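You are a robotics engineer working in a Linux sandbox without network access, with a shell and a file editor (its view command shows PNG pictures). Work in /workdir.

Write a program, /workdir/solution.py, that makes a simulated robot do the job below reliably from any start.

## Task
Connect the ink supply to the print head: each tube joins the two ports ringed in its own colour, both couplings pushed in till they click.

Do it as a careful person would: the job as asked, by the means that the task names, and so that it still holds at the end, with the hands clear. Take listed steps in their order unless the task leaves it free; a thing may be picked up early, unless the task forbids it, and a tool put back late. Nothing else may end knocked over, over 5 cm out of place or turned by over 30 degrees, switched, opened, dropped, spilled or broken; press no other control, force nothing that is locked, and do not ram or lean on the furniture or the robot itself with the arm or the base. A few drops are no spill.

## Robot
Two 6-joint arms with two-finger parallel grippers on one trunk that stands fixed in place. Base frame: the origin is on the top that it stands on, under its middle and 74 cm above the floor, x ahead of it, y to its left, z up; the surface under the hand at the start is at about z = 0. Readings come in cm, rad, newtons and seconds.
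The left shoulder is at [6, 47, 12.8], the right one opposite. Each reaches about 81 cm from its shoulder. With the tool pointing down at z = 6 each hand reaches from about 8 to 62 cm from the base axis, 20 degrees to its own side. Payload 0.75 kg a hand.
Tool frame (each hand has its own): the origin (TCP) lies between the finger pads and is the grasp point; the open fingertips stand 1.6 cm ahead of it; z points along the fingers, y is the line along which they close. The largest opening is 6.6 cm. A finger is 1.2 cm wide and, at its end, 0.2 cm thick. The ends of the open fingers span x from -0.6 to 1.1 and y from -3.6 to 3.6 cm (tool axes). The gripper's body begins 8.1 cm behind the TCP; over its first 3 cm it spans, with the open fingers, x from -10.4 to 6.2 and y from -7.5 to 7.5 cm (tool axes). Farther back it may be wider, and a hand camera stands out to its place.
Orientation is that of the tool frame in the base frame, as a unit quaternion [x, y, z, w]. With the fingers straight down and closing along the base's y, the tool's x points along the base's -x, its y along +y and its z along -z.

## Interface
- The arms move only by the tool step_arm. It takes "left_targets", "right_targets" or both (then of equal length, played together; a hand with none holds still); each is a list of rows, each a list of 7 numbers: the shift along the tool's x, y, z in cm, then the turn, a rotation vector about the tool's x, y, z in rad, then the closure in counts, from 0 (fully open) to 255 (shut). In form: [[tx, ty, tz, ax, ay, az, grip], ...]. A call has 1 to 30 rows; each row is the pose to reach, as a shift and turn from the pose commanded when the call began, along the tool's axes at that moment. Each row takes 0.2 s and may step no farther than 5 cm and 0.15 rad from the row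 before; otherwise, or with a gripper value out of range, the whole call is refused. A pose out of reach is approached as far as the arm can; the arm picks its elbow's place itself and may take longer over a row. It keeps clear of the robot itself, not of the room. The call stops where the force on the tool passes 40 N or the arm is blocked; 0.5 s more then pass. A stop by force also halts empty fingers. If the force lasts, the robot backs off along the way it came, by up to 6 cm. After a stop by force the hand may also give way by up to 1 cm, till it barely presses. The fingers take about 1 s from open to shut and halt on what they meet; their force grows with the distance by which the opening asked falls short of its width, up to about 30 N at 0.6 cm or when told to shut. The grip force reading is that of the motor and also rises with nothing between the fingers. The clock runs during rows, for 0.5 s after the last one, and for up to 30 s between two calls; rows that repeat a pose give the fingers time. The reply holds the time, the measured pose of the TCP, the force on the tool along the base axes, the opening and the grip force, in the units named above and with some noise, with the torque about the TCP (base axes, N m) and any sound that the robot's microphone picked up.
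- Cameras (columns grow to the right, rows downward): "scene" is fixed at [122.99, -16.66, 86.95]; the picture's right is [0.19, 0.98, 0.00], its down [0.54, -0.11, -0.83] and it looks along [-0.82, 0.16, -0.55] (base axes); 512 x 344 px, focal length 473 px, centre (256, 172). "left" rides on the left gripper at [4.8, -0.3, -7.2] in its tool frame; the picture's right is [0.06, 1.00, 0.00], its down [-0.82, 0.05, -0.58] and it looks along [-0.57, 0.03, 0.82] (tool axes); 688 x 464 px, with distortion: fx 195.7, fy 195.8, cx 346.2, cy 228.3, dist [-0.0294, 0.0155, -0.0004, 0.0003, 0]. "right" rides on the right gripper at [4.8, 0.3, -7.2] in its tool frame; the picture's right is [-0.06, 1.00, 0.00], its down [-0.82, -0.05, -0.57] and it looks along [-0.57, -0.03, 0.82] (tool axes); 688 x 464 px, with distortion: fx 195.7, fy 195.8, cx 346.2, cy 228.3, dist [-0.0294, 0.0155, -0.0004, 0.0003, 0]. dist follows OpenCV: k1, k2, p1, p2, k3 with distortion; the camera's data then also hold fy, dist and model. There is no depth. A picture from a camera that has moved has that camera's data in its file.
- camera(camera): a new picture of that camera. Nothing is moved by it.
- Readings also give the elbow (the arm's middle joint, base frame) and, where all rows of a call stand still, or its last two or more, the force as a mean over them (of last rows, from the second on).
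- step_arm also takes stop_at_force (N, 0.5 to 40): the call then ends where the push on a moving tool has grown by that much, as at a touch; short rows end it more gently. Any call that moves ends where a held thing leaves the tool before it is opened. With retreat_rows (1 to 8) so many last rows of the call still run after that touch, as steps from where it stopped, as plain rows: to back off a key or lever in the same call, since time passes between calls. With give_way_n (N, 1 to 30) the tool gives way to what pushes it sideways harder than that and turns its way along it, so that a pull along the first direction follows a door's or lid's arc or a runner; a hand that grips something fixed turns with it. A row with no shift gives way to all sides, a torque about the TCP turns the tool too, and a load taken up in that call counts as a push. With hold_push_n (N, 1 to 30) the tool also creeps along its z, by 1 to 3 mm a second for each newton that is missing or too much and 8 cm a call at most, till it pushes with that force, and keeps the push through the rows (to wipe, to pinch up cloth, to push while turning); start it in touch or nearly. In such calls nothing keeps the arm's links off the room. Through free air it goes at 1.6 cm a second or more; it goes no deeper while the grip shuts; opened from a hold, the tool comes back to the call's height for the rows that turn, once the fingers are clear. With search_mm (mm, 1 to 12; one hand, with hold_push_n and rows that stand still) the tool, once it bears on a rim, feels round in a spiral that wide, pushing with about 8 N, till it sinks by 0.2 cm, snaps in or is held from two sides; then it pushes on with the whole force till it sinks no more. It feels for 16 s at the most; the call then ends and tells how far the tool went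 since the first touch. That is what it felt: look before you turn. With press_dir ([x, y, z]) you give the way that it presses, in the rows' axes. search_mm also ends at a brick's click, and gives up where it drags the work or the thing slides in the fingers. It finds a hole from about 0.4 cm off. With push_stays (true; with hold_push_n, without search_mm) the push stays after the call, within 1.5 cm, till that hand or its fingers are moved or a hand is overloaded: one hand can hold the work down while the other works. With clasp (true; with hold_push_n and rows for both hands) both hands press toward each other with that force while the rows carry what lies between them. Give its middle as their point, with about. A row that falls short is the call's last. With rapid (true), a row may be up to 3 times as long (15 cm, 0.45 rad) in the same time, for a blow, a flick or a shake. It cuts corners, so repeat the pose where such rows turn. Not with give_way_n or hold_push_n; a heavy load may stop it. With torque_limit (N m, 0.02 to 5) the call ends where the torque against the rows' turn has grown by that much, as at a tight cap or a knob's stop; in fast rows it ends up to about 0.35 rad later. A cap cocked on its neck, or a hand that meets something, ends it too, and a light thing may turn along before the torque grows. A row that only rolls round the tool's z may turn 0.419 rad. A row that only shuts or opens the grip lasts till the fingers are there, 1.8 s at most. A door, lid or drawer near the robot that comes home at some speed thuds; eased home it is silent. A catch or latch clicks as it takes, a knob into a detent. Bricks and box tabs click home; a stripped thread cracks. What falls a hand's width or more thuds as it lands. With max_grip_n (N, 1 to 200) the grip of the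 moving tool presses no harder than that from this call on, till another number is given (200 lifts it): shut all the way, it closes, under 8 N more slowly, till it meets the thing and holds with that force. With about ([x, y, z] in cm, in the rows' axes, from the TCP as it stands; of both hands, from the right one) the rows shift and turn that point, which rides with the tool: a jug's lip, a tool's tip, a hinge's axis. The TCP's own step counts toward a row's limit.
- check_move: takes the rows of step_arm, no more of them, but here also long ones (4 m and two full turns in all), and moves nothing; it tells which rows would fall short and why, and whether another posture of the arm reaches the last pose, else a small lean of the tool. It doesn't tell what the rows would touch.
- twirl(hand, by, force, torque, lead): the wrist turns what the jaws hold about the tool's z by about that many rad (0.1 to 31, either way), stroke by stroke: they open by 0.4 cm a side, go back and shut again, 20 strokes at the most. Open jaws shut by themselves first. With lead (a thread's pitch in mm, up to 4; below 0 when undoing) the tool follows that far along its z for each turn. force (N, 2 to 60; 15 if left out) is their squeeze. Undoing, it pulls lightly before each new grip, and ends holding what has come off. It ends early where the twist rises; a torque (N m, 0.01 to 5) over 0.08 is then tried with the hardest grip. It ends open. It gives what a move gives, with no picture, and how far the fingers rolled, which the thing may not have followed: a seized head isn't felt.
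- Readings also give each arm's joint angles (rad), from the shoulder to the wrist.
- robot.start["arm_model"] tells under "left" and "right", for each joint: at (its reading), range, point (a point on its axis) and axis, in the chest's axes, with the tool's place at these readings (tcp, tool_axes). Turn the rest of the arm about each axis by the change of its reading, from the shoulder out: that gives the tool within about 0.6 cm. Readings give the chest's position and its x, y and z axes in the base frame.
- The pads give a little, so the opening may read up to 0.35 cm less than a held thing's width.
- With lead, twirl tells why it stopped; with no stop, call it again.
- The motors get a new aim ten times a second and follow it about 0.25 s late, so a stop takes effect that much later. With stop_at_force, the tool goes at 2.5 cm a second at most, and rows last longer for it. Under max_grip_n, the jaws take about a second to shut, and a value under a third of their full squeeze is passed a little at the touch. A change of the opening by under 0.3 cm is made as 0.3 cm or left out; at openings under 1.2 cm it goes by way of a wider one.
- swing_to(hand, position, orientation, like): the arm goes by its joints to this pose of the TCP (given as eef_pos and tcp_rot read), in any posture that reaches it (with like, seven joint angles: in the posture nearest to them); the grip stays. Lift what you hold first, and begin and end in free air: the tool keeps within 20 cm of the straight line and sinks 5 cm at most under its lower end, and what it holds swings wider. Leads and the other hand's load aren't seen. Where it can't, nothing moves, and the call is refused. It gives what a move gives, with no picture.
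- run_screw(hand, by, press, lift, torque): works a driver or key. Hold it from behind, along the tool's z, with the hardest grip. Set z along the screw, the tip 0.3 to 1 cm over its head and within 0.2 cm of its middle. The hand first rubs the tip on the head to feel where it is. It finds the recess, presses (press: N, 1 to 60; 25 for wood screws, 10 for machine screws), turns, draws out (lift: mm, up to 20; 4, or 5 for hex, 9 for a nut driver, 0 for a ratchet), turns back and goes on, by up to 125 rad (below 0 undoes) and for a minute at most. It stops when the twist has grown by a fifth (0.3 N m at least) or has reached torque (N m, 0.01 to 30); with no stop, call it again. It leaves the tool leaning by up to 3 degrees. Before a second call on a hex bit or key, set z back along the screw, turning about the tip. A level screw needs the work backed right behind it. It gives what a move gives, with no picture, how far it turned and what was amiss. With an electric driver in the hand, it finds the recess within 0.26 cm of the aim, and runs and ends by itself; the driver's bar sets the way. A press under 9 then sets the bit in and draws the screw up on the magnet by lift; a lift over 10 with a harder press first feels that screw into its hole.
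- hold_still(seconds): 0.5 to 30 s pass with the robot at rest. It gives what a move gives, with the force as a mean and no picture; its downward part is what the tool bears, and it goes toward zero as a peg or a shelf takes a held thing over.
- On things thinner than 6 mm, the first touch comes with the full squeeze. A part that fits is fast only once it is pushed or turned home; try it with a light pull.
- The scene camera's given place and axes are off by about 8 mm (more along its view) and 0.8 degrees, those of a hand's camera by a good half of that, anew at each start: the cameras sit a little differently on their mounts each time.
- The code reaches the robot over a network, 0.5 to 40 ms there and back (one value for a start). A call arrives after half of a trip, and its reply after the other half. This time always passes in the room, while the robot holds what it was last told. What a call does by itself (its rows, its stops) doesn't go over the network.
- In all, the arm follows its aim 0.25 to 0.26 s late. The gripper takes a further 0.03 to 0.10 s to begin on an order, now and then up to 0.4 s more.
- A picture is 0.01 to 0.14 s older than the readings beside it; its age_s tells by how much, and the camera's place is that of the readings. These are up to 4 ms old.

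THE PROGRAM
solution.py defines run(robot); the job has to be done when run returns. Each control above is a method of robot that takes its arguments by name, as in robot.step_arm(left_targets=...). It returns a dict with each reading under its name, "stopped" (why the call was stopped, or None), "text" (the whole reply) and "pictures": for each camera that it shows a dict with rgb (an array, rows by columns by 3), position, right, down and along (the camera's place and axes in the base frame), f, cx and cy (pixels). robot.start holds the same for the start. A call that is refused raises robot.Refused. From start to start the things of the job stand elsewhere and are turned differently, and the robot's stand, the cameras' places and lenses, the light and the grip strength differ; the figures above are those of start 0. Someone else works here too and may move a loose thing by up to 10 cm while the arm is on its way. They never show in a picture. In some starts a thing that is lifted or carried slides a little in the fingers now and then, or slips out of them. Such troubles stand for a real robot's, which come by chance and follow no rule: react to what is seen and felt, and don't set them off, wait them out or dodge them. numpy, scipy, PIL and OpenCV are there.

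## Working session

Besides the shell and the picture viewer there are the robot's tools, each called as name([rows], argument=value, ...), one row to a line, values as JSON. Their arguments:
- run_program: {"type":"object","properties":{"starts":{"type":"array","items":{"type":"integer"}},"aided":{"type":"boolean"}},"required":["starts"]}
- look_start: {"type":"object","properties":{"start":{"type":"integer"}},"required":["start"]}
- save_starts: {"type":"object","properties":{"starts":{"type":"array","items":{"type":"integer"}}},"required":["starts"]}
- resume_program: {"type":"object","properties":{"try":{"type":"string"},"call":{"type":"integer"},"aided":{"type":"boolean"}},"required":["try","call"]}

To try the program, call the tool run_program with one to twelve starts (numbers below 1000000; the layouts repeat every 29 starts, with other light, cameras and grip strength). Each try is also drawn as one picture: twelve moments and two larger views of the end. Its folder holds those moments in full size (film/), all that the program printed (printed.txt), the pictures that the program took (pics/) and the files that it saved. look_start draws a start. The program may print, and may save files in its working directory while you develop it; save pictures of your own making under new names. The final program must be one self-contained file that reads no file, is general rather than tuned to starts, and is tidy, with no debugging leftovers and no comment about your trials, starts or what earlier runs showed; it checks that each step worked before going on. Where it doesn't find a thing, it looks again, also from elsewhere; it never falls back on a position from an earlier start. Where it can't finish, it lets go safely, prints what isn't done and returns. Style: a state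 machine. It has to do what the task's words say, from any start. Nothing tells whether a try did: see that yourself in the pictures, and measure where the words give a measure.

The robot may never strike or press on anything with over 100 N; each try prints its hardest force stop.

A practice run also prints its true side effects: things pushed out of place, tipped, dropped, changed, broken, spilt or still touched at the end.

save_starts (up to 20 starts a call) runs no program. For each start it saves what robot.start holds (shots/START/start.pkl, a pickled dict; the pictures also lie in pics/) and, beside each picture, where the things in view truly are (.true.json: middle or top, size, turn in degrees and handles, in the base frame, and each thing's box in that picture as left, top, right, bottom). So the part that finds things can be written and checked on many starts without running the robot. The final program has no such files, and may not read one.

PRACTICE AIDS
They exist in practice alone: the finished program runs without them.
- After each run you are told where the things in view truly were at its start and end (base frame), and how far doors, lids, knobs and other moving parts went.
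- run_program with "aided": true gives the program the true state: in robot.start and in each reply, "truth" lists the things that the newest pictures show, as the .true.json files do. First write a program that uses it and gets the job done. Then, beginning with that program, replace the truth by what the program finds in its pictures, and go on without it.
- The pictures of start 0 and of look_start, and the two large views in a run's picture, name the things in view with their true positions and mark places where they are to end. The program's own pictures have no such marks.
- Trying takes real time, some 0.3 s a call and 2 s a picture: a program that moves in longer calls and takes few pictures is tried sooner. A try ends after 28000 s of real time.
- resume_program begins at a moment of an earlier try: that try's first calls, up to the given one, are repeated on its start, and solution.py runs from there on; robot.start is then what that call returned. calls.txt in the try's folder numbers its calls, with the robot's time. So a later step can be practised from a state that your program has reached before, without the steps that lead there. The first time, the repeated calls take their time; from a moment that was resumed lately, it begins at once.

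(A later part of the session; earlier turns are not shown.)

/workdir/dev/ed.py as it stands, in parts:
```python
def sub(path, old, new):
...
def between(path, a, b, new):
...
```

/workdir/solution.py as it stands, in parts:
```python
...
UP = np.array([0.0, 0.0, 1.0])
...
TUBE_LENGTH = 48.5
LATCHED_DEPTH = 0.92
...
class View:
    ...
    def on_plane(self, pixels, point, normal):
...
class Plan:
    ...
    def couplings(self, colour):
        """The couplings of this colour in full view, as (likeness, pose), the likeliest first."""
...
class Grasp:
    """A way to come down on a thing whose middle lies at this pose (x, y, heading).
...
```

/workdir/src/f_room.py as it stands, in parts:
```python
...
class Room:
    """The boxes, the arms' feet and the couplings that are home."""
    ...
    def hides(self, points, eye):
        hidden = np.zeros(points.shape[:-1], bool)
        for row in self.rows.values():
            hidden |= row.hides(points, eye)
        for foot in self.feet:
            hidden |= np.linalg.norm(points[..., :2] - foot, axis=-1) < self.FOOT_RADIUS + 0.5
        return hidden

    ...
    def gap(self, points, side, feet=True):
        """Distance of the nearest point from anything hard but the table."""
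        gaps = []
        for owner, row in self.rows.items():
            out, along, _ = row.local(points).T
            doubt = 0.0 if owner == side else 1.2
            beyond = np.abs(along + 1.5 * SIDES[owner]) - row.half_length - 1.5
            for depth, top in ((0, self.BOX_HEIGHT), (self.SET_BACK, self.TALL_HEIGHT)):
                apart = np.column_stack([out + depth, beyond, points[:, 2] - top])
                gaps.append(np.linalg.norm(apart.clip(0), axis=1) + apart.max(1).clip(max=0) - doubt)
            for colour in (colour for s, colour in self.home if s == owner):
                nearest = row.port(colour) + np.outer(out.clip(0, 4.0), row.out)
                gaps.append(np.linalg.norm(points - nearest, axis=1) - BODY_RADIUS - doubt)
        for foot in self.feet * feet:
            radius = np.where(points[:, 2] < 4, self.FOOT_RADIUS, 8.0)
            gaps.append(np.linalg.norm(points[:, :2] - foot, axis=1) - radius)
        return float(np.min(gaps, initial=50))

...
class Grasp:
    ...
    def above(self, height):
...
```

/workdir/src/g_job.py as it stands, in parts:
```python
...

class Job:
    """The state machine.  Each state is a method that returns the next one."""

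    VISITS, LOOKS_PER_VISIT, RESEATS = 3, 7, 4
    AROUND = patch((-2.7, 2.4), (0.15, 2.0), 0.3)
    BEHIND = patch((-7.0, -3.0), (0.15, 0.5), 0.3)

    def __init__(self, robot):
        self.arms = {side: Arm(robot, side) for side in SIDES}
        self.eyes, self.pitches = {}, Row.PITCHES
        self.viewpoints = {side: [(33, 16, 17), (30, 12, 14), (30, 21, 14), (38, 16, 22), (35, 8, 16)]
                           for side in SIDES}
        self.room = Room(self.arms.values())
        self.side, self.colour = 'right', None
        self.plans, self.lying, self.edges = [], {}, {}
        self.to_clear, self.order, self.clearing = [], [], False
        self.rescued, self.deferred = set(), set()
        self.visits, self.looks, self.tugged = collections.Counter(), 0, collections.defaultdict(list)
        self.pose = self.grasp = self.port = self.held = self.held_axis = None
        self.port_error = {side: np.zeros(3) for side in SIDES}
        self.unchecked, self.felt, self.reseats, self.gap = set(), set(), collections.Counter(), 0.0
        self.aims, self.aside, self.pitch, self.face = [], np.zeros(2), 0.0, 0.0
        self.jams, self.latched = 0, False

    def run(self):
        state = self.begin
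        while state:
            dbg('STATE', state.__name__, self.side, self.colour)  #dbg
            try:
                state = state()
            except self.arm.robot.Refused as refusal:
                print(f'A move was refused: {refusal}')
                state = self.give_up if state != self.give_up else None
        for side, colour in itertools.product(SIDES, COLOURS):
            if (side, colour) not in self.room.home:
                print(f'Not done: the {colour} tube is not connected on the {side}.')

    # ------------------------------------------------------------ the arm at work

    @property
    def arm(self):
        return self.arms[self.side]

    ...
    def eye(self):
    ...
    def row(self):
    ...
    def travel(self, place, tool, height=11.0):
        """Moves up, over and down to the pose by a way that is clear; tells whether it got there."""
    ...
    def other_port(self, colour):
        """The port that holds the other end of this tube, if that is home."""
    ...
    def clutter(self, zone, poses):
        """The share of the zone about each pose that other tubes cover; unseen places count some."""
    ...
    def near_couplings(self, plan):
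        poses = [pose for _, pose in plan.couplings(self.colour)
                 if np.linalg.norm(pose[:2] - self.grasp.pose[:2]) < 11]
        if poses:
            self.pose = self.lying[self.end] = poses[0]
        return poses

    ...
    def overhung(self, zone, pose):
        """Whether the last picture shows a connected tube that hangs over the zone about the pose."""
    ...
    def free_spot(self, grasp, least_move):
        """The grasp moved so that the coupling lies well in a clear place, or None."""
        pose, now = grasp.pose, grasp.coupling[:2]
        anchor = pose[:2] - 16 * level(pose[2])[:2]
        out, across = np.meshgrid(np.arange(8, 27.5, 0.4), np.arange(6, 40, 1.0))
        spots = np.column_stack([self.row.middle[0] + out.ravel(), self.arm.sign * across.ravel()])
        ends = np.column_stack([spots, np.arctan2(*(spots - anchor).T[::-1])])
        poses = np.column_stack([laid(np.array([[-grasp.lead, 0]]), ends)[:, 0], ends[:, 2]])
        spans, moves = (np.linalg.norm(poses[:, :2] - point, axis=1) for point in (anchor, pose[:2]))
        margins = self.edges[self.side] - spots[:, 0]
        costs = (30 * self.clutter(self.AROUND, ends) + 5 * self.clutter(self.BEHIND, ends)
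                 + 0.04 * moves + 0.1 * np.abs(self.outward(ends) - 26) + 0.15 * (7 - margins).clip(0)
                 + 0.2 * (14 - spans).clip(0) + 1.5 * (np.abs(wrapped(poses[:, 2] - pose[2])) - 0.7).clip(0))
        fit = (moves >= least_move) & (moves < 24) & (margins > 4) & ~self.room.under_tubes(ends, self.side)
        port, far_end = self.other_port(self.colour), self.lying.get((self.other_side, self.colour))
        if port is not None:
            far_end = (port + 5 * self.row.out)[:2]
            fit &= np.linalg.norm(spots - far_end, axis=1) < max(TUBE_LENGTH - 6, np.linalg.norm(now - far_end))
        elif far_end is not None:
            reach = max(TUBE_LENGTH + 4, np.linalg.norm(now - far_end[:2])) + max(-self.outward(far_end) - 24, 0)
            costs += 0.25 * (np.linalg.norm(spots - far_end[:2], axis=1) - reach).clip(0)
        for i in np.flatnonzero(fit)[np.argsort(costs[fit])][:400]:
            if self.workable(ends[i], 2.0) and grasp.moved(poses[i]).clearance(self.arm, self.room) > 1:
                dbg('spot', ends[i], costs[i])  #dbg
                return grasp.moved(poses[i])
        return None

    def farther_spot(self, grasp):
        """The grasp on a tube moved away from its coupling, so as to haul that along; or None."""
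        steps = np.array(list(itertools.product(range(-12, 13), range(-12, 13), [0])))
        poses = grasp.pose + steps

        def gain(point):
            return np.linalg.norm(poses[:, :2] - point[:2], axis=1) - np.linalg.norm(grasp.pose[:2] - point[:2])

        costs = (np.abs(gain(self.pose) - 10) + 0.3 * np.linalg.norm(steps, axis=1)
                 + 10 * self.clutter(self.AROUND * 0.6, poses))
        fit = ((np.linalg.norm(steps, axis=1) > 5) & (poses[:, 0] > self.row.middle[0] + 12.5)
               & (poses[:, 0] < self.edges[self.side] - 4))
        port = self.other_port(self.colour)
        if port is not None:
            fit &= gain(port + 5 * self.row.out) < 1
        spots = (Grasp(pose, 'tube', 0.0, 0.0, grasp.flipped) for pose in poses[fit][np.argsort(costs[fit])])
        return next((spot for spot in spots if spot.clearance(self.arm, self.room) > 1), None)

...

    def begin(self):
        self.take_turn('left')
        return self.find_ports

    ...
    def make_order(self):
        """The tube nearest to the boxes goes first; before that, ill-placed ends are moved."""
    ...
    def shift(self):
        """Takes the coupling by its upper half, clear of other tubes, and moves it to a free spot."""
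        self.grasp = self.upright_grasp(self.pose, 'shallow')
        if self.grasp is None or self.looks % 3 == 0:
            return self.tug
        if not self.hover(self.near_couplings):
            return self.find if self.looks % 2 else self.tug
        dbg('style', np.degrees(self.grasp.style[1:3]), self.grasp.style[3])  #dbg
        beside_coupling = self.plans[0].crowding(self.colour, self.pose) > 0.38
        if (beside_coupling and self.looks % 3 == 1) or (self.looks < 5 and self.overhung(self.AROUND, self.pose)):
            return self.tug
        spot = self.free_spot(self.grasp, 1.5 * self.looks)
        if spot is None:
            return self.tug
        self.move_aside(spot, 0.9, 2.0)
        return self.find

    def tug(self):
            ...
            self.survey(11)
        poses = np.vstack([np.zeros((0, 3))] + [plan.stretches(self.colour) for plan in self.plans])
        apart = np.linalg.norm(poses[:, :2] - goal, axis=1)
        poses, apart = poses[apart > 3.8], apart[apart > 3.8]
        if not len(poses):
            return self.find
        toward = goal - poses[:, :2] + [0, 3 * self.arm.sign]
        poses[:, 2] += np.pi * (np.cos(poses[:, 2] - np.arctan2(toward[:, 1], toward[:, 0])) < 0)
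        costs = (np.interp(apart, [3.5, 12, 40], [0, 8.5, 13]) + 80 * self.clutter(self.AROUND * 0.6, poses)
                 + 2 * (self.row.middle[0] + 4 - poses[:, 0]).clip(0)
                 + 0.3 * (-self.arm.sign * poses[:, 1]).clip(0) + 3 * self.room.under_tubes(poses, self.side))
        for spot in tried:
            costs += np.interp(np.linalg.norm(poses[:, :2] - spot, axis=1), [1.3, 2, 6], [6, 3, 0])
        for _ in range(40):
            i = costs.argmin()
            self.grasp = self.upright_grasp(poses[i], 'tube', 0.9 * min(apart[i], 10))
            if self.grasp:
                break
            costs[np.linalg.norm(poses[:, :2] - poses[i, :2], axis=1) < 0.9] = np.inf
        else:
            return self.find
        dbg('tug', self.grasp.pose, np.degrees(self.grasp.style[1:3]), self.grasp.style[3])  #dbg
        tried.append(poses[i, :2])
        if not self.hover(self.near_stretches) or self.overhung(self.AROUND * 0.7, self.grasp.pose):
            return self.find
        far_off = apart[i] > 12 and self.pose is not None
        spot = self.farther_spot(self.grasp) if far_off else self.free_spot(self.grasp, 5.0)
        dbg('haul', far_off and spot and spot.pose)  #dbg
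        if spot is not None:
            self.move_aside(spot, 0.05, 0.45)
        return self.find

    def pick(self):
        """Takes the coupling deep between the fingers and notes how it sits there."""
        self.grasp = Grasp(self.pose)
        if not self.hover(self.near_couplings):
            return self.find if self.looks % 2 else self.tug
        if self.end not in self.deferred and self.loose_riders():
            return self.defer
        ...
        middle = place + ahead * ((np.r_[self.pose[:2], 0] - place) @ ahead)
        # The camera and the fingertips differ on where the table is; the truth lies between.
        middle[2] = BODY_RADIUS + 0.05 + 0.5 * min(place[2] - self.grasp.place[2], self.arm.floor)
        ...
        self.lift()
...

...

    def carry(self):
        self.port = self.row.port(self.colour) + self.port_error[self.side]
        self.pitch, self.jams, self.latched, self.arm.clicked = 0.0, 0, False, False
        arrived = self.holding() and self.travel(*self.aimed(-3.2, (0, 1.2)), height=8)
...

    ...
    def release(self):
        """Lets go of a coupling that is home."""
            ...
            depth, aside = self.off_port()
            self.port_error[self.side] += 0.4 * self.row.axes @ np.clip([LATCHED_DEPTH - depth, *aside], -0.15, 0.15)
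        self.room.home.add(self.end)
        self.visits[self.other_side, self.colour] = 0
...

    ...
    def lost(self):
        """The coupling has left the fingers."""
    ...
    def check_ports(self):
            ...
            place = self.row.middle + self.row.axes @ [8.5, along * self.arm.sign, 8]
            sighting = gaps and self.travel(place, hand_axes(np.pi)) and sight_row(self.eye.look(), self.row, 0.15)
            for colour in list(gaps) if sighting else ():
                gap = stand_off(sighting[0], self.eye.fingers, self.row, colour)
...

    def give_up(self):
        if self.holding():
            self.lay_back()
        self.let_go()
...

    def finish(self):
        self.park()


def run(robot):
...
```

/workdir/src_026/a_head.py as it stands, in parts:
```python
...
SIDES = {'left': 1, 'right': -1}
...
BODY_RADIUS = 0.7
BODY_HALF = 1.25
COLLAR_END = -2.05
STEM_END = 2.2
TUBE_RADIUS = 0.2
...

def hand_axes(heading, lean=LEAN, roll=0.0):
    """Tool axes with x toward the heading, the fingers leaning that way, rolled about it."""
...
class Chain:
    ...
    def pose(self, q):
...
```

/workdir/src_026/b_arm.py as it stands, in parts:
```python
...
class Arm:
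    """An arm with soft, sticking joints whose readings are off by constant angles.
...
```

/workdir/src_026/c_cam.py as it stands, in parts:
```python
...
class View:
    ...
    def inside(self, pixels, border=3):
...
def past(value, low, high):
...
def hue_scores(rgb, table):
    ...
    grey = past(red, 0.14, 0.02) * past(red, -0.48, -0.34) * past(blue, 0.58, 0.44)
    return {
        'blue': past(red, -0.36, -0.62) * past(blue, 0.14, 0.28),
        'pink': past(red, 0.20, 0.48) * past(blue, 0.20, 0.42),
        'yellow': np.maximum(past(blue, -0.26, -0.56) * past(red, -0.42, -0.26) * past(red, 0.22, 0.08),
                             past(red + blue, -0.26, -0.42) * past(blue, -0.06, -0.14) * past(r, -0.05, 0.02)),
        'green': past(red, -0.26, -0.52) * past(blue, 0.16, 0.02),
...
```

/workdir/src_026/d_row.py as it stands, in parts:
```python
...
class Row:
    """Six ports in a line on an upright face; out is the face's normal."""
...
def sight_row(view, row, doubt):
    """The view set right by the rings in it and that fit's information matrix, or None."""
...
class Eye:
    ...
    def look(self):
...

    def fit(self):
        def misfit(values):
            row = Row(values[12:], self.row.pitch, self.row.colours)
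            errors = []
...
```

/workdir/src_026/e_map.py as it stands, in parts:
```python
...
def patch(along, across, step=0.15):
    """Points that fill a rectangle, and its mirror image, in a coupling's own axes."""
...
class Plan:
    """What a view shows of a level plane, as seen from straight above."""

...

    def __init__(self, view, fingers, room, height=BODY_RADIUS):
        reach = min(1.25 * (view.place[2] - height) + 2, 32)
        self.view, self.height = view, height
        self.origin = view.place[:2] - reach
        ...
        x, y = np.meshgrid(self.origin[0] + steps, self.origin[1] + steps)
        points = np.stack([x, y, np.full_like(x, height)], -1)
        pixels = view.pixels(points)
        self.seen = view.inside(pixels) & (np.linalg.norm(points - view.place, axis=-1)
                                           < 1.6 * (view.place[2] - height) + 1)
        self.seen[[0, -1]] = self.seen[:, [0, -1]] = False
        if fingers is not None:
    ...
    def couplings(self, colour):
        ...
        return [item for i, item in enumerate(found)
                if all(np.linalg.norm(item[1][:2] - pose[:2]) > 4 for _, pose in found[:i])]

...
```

```bash
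cd /workdir && cp -r src src_029 && python3 - <<'E'
import sys; sys.path.insert(0,'dev')
from ed import *
g='g_job.py'
sub('a_head.py',"COLLAR_END = -2.05\n","")
sub('a_head.py','''def hand_axes(''','''def apart(a, b):
    """The distance between places or poses, as seen from above."""
    return np.linalg.norm(np.asarray(a)[..., :2] - np.asarray(b)[..., :2], axis=-1)


def hand_axes(''')
sub('c_cam.py','''    return {
        'blue\'''','''    pale_yellow = past(red + blue, -0.26, -0.42) * past(blue, -0.06, -0.14) * past(r, -0.05, 0.02)
    return {
        'blue\'''')
sub('c_cam.py','''                             past(red + blue, -0.26, -0.42) * past(blue, -0.06, -0.14) * past(r, -0.05, 0.02)),''','''                             pale_yellow),''')
e='e_map.py'
sub(e,"self.view, self.height = view, height","self.view = view")
sub(e,"def __init__(self, view, fingers, room, height=BODY_RADIUS):\n        reach = min(1.25 * (view.place[2] - height) + 2, 32)","def __init__(self, view, fingers, room):\n        height = view.place[2] - BODY_RADIUS\n        reach = min(1.25 * height + 2, 32)")
sub(e,"np.full_like(x, height)","np.full_like(x, BODY_RADIUS)")
sub(e,'''        self.seen = view.inside(pixels) & (np.linalg.norm(points - view.place, axis=-1)
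                                           < 1.6 * (view.place[2] - height) + 1)
''','''        self.seen = view.inside(pixels) & (np.linalg.norm(points - view.place, axis=-1) < 1.6 * height + 1)
''')
sub(e,'"""What a view shows of a level plane, as seen from straight above."""','"""What a view shows of the things on the table, redrawn as seen from straight above."""')
sub(e,"if all(np.linalg.norm(item[1][:2] - pose[:2]) > 4 for _, pose in found[:i])]","if all(apart(item[1], pose) > 4 for _, pose in found[:i])]")
f='f_room.py'
sub(f,"hidden |= np.linalg.norm(points[..., :2] - foot, axis=-1) < self.FOOT_RADIUS + 0.5","hidden |= apart(points, foot) < self.FOOT_RADIUS + 0.5")
sub(f,"gaps.append(np.linalg.norm(points[:, :2] - foot, axis=1) - radius)","gaps.append(apart(points, foot) - radius)")
sub(f,'''                apart = np.column_stack([out + depth, beyond, points[:, 2] - top])
                gaps.append(np.linalg.norm(apart.clip(0), axis=1) + apart.max(1).clip(max=0) - doubt)''','''                clear = np.column_stack([out + depth, beyond, points[:, 2] - top])
                gaps.append(np.linalg.norm(clear.clip(0), axis=1) + clear.max(1).clip(max=0) - doubt)''')
between(g,'class Job:','    def run(self):','''class Job:
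    """The state machine.  Each state is a method that returns the next one.

    Setting up, for each arm:  begin, find_ports, calibrate, feel_table; then make_order.
    For each end of a tube:    choose, find, pick, carry, enter, push, release.
    If it lies badly:          shift, tug or defer, and find it anew.
    If it jams or slips out:   back_out, lay_back or lost.
    At the end:                check_ports, reseat if need be, finish.
    """

    VISITS, LOOKS_PER_VISIT, RESEATS = 3, 7, 4
    VIEWPOINTS = ((33, 16, 17), (30, 12, 14), (30, 21, 14), (38, 16, 22), (35, 8, 16))
    AROUND = patch((-2.7, 2.4), (0.15, 2.0), 0.3)
    BEHIND = patch((-7.0, -3.0), (0.15, 0.5), 0.3)

    def __init__(self, robot):
        self.arms = {side: Arm(robot, side) for side in SIDES}
        self.room = Room(self.arms.values())
        self.viewpoints = {side: list(self.VIEWPOINTS) for side in SIDES}
        self.eyes, self.pitches = {}, Row.PITCHES
        # What has been seen.  An end is a pair (side, colour).
        self.plans, self.lying, self.edges = [], {}, {}
        self.port_error = {side: np.zeros(3) for side in SIDES}
        # What is to be done, and what has been tried.
        self.to_clear, self.order, self.clearing = [], [], False
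        self.rescued, self.deferred, self.unchecked, self.felt = set(), set(), set(), set()
        self.visits, self.reseats = collections.Counter(), collections.Counter()
        self.tugged = collections.defaultdict(list)
        # The end in hand.
        self.side, self.colour, self.looks = 'right', None, 0
        self.pose = self.grasp = self.port = self.held = self.held_axis = None
        self.aims, self.aside, self.pitch, self.face = [], np.zeros(2), 0.0, 0.0
        self.jams, self.gap, self.latched = 0, 0.0, False

''')
E
cat dev/ed.py; sed -n '/^class Job/,/def run/p' src/g_job.py | tail -8; grep -n "np.linalg.norm" src/g_job.py | cut -c1-170
```

```text
def sub(path, old, new):
    path='/workdir/src/'+path
    s=open(path).read(); assert s.count(old)==1, (path, s.count(old), old[:60]); open(path,'w').write(s.replace(old,new))
def between(path, a, b, new):
    path='/workdir/src/'+path
    s=open(path).read(); i=s.index(a); j=s.index(b,i) if b else len(s); open(path,'w').write(s[:i]+new+s[j:])
        self.tugged = collections.defaultdict(list)
        # The end in hand.
        self.side, self.colour, self.looks = 'right', None, 0
        self.pose = self.grasp = self.port = self.held = self.held_axis = None
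        self.aims, self.aside, self.pitch, self.face = [], np.zeros(2), 0.0, 0.0
        self.jams, self.gap, self.latched = 0, 0.0, False

    def run(self):
83:            poses = [way for way, end in zip(ways, (here, place)) if np.linalg.norm(way[0] - end) > 0.8]
142:                    mine = np.linalg.norm(plan.view.on_plane(pixel, UP * BODY_RADIUS, UP)[:2] - pose[:2]) > 4
169:            if np.linalg.norm(change[:2]) < 2 and abs(wrapped(change[2])) < 0.35:
175:                 if np.linalg.norm(pose[:2] - self.grasp.pose[:2]) < 11]
183:        return poses[np.argsort(np.linalg.norm(poses[:, :2] - self.grasp.pose[:2], axis=1))]
235:        spans, moves = (np.linalg.norm(poses[:, :2] - point, axis=1) for point in (anchor, pose[:2]))
244:            fit &= np.linalg.norm(spots - far_end, axis=1) < max(TUBE_LENGTH - 6, np.linalg.norm(now - far_end))
246:            reach = max(TUBE_LENGTH + 4, np.linalg.norm(now - far_end[:2])) + max(-self.outward(far_end) - 24, 0)
247:            costs += 0.25 * (np.linalg.norm(spots - far_end[:2], axis=1) - reach).clip(0)
260:            return np.linalg.norm(poses[:, :2] - point[:2], axis=1) - np.linalg.norm(grasp.pose[:2] - point[:2])
262:        costs = (np.abs(gain(self.pose) - 10) + 0.3 * np.linalg.norm(steps, axis=1)
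264:        fit = ((np.linalg.norm(steps, axis=1) > 5) & (poses[:, 0] > self.row.middle[0] + 12.5)
453:                     + 0.001 * np.linalg.norm(poses - wish, axis=1))
544:        apart = np.linalg.norm(poses[:, :2] - goal, axis=1)
554:            costs += np.interp(np.linalg.norm(poses[:, :2] - spot, axis=1), [1.3, 2, 6], [6, 3, 0])
560:            costs[np.linalg.norm(poses[:, :2] - poses[i, :2], axis=1) < 0.9] = np.inf
```

```bash
cd /workdir && python3 - <<'E'
import sys; sys.path.insert(0,'dev')
from ed import *
g='g_job.py'
sub(g,"mine = np.linalg.norm(plan.view.on_plane(pixel, UP * BODY_RADIUS, UP)[:2] - pose[:2]) > 4","mine = apart(plan.view.on_plane(pixel, UP * BODY_RADIUS, UP), pose) > 4")
sub(g,'''        poses = [pose for _, pose in plan.couplings(self.colour)
                 if np.linalg.norm(pose[:2] - self.grasp.pose[:2]) < 11]
''','''        poses = [pose for _, pose in plan.couplings(self.colour) if apart(pose, self.grasp.pose) < 11]
''')
sub(g,"np.argsort(np.linalg.norm(poses[:, :2] - self.grasp.pose[:2], axis=1))","np.argsort(apart(poses, self.grasp.pose))")
sub(g,"spans, moves = (np.linalg.norm(poses[:, :2] - point, axis=1) for point in (anchor, pose[:2]))","spans, moves = apart(poses, anchor), apart(poses, pose)")
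sub(g,'''            far_end = (port + 5 * self.row.out)[:2]
            fit &= np.linalg.norm(spots - far_end, axis=1) < max(TUBE_LENGTH - 6, np.linalg.norm(now - far_end))
''','''            far_end = port + 5 * self.row.out
            fit &= apart(spots, far_end) < max(TUBE_LENGTH - 6, apart(now, far_end))
''')
sub(g,"np.linalg.norm(now - far_end[:2]))","apart(now, far_end))")
sub(g,"(np.linalg.norm(spots - far_end[:2], axis=1) - reach)","(apart(spots, far_end) - reach)")
between(g,'''        steps = np.array(list(itertools.product(range(-12, 13)''','''        spots = (Grasp(pose''','''        poses = grasp.pose + np.array(list(itertools.product(range(-12, 13), range(-12, 13), [0])))
        moves, gains = apart(poses, grasp.pose), apart(poses, self.pose) - apart(grasp.pose, self.pose)
        costs = np.abs(gains - 10) + 0.3 * moves + 10 * self.clutter(self.AROUND * 0.6, poses)
        fit = ((moves > 5) & (poses[:, 0] > self.row.middle[0] + 12.5)
               & (poses[:, 0] < self.edges[self.side] - 4))
        port = self.other_port(self.colour)
        if port is not None:
            far_end = port + 5 * self.row.out
            fit &= apart(poses, far_end) < apart(grasp.pose, far_end) + 1
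''')
sub(g,"+ 0.001 * np.linalg.norm(poses - wish, axis=1))","+ 0.001 * apart(poses, wish))")
sub(g,'''        apart = np.linalg.norm(poses[:, :2] - goal, axis=1)
        poses, apart = poses[apart > 3.8], apart[apart > 3.8]
''','''        poses = poses[apart(poses, goal) > 3.8]
        behind = apart(poses, goal)
''')
sub(g,"np.interp(apart, [3.5","np.interp(behind, [3.5")
sub(g,"np.interp(np.linalg.norm(poses[:, :2] - spot, axis=1), [1.3","np.interp(apart(poses, spot), [1.3")
sub(g,"0.9 * min(apart[i], 10)","0.9 * min(behind[i], 10)")
sub(g,"costs[np.linalg.norm(poses[:, :2] - poses[i, :2], axis=1) < 0.9]","costs[apart(poses, poses[i]) < 0.9]")
sub(g,"far_off = apart[i] > 12","far_off = behind[i] > 12")
sub(g,'''        if (beside_coupling and self.looks % 3 == 1) or (self.looks < 5 and self.overhung(self.AROUND, self.pose)):
            return self.tug
''','''        if beside_coupling and self.looks % 3 == 1:
            return self.tug
        if self.looks < 5 and self.overhung(self.AROUND, self.pose):
            return self.tug
''')
sub(g,'''            self.port_error[self.side] += 0.4 * self.row.axes @ np.clip([LATCHED_DEPTH - depth, *aside], -0.15, 0.15)
''','''            error = np.clip([LATCHED_DEPTH - depth, *aside], -0.15, 0.15)
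            self.port_error[self.side] += 0.4 * self.row.axes @ error
''')
sub(g,'''            sighting = gaps and self.travel(place, hand_axes(np.pi)) and sight_row(self.eye.look(), self.row, 0.15)
''','''            if not gaps or not self.travel(place, hand_axes(np.pi)):
                continue
            sighting = sight_row(self.eye.look(), self.row, 0.15)
''')
sub(g,"the truth lies between.","take the middle way.")
sub(g,"    def carry(self):\n",'''    def carry(self):
        """Brings the coupling before its port and aims anew from there."""
''')
sub(g,"    def begin(self):\n",'''    def begin(self):
        """The right arm makes room for the left one."""
''')
sub(g,"    def give_up(self):\n",'''    def give_up(self):
        """Lays down whatever is held and draws back."""
''')
sub(g,"    def finish(self):\n",'''    def finish(self):
        """Takes the hand clear of the work."""
''')
sub('d_row.py',"    def fit(self):\n",'''    def fit(self):
        """Fits offsets, mount and row to all the sightings so far."""
''')
E
./build.sh final && awk 'length>110' solution.py | cut -c1-60; grep -n "apart" src/g_job.py | grep -v "apart(" ; sed -n '/    def tug/,/    def pick/p' solution.py; ./build.sh dev 2200
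```

```text
1688 solution.py
    def tug(self):
        """Draws a coupling that is hidden or out of reach into the open by its tube."""
        goal, tried = self.lying.get(self.end, self.row.port(self.colour))[:2], self.tugged[self.end]
        if len(tried) > 1 and len(self.plans) < 4:
            self.survey(11)
        poses = np.vstack([np.zeros((0, 3))] + [plan.stretches(self.colour) for plan in self.plans])
        poses = poses[apart(poses, goal) > 3.8]
        behind = apart(poses, goal)
        if not len(poses):
            return self.find
        toward = goal - poses[:, :2] + [0, 3 * self.arm.sign]
        poses[:, 2] += np.pi * (np.cos(poses[:, 2] - np.arctan2(toward[:, 1], toward[:, 0])) < 0)
        costs = (np.interp(behind, [3.5, 12, 40], [0, 8.5, 13]) + 80 * self.clutter(self.AROUND * 0.6, poses)
                 + 2 * (self.row.middle[0] + 4 - poses[:, 0]).clip(0)
                 + 0.3 * (-self.arm.sign * poses[:, 1]).clip(0) + 3 * self.room.under_tubes(poses, self.side))
        for spot in tried:
            costs += np.interp(apart(poses, spot), [1.3, 2, 6], [6, 3, 0])
        for _ in range(40):
            i = costs.argmin()
            self.grasp = self.upright_grasp(poses[i], 'tube', 0.9 * min(behind[i], 10))
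            if self.grasp:
                break
            costs[apart(poses, poses[i]) < 0.9] = np.inf
        else:
            return self.find
        tried.append(poses[i, :2])
        if not self.hover(self.near_stretches) or self.overhung(self.AROUND * 0.7, self.grasp.pose):
            return self.find
        far_off = behind[i] > 12 and self.pose is not None
        spot = self.farther_spot(self.grasp) if far_off else self.free_spot(self.grasp, 5.0)
        if spot is not None:
            self.move_aside(spot, 0.05, 0.45)
        return self.find

    def pick(self):
1761 solution.py
```

```bash
cd /workdir && ls && wc -l solution.py src/*.py && cat build.sh
```

```text
__pycache__
build.sh
dev
pics
runs
shots
solution.py
src
src_017
src_018
src_019
src_023b
src_026
src_029
start0
v
  1761 solution.py
   120 src/a_head.py
   156 src/b_arm.py
   100 src/c_cam.py
   241 src/d_row.py
   201 src/e_map.py
   116 src/f_room.py
   781 src/g_job.py
  3476 total
#!/bin/bash
# build.sh dev [limit] | final
cd /workdir
if [ "$1" = final ]; then cat src/*.py | grep -v '#dbg$' > solution.py
else cat src/*.py $3 dev/hook.py | sed "s/^LIMIT=.*/LIMIT=${2:-1500}/" > solution.py; fi
python3 -m py_compile solution.py && wc -l solution.py
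```

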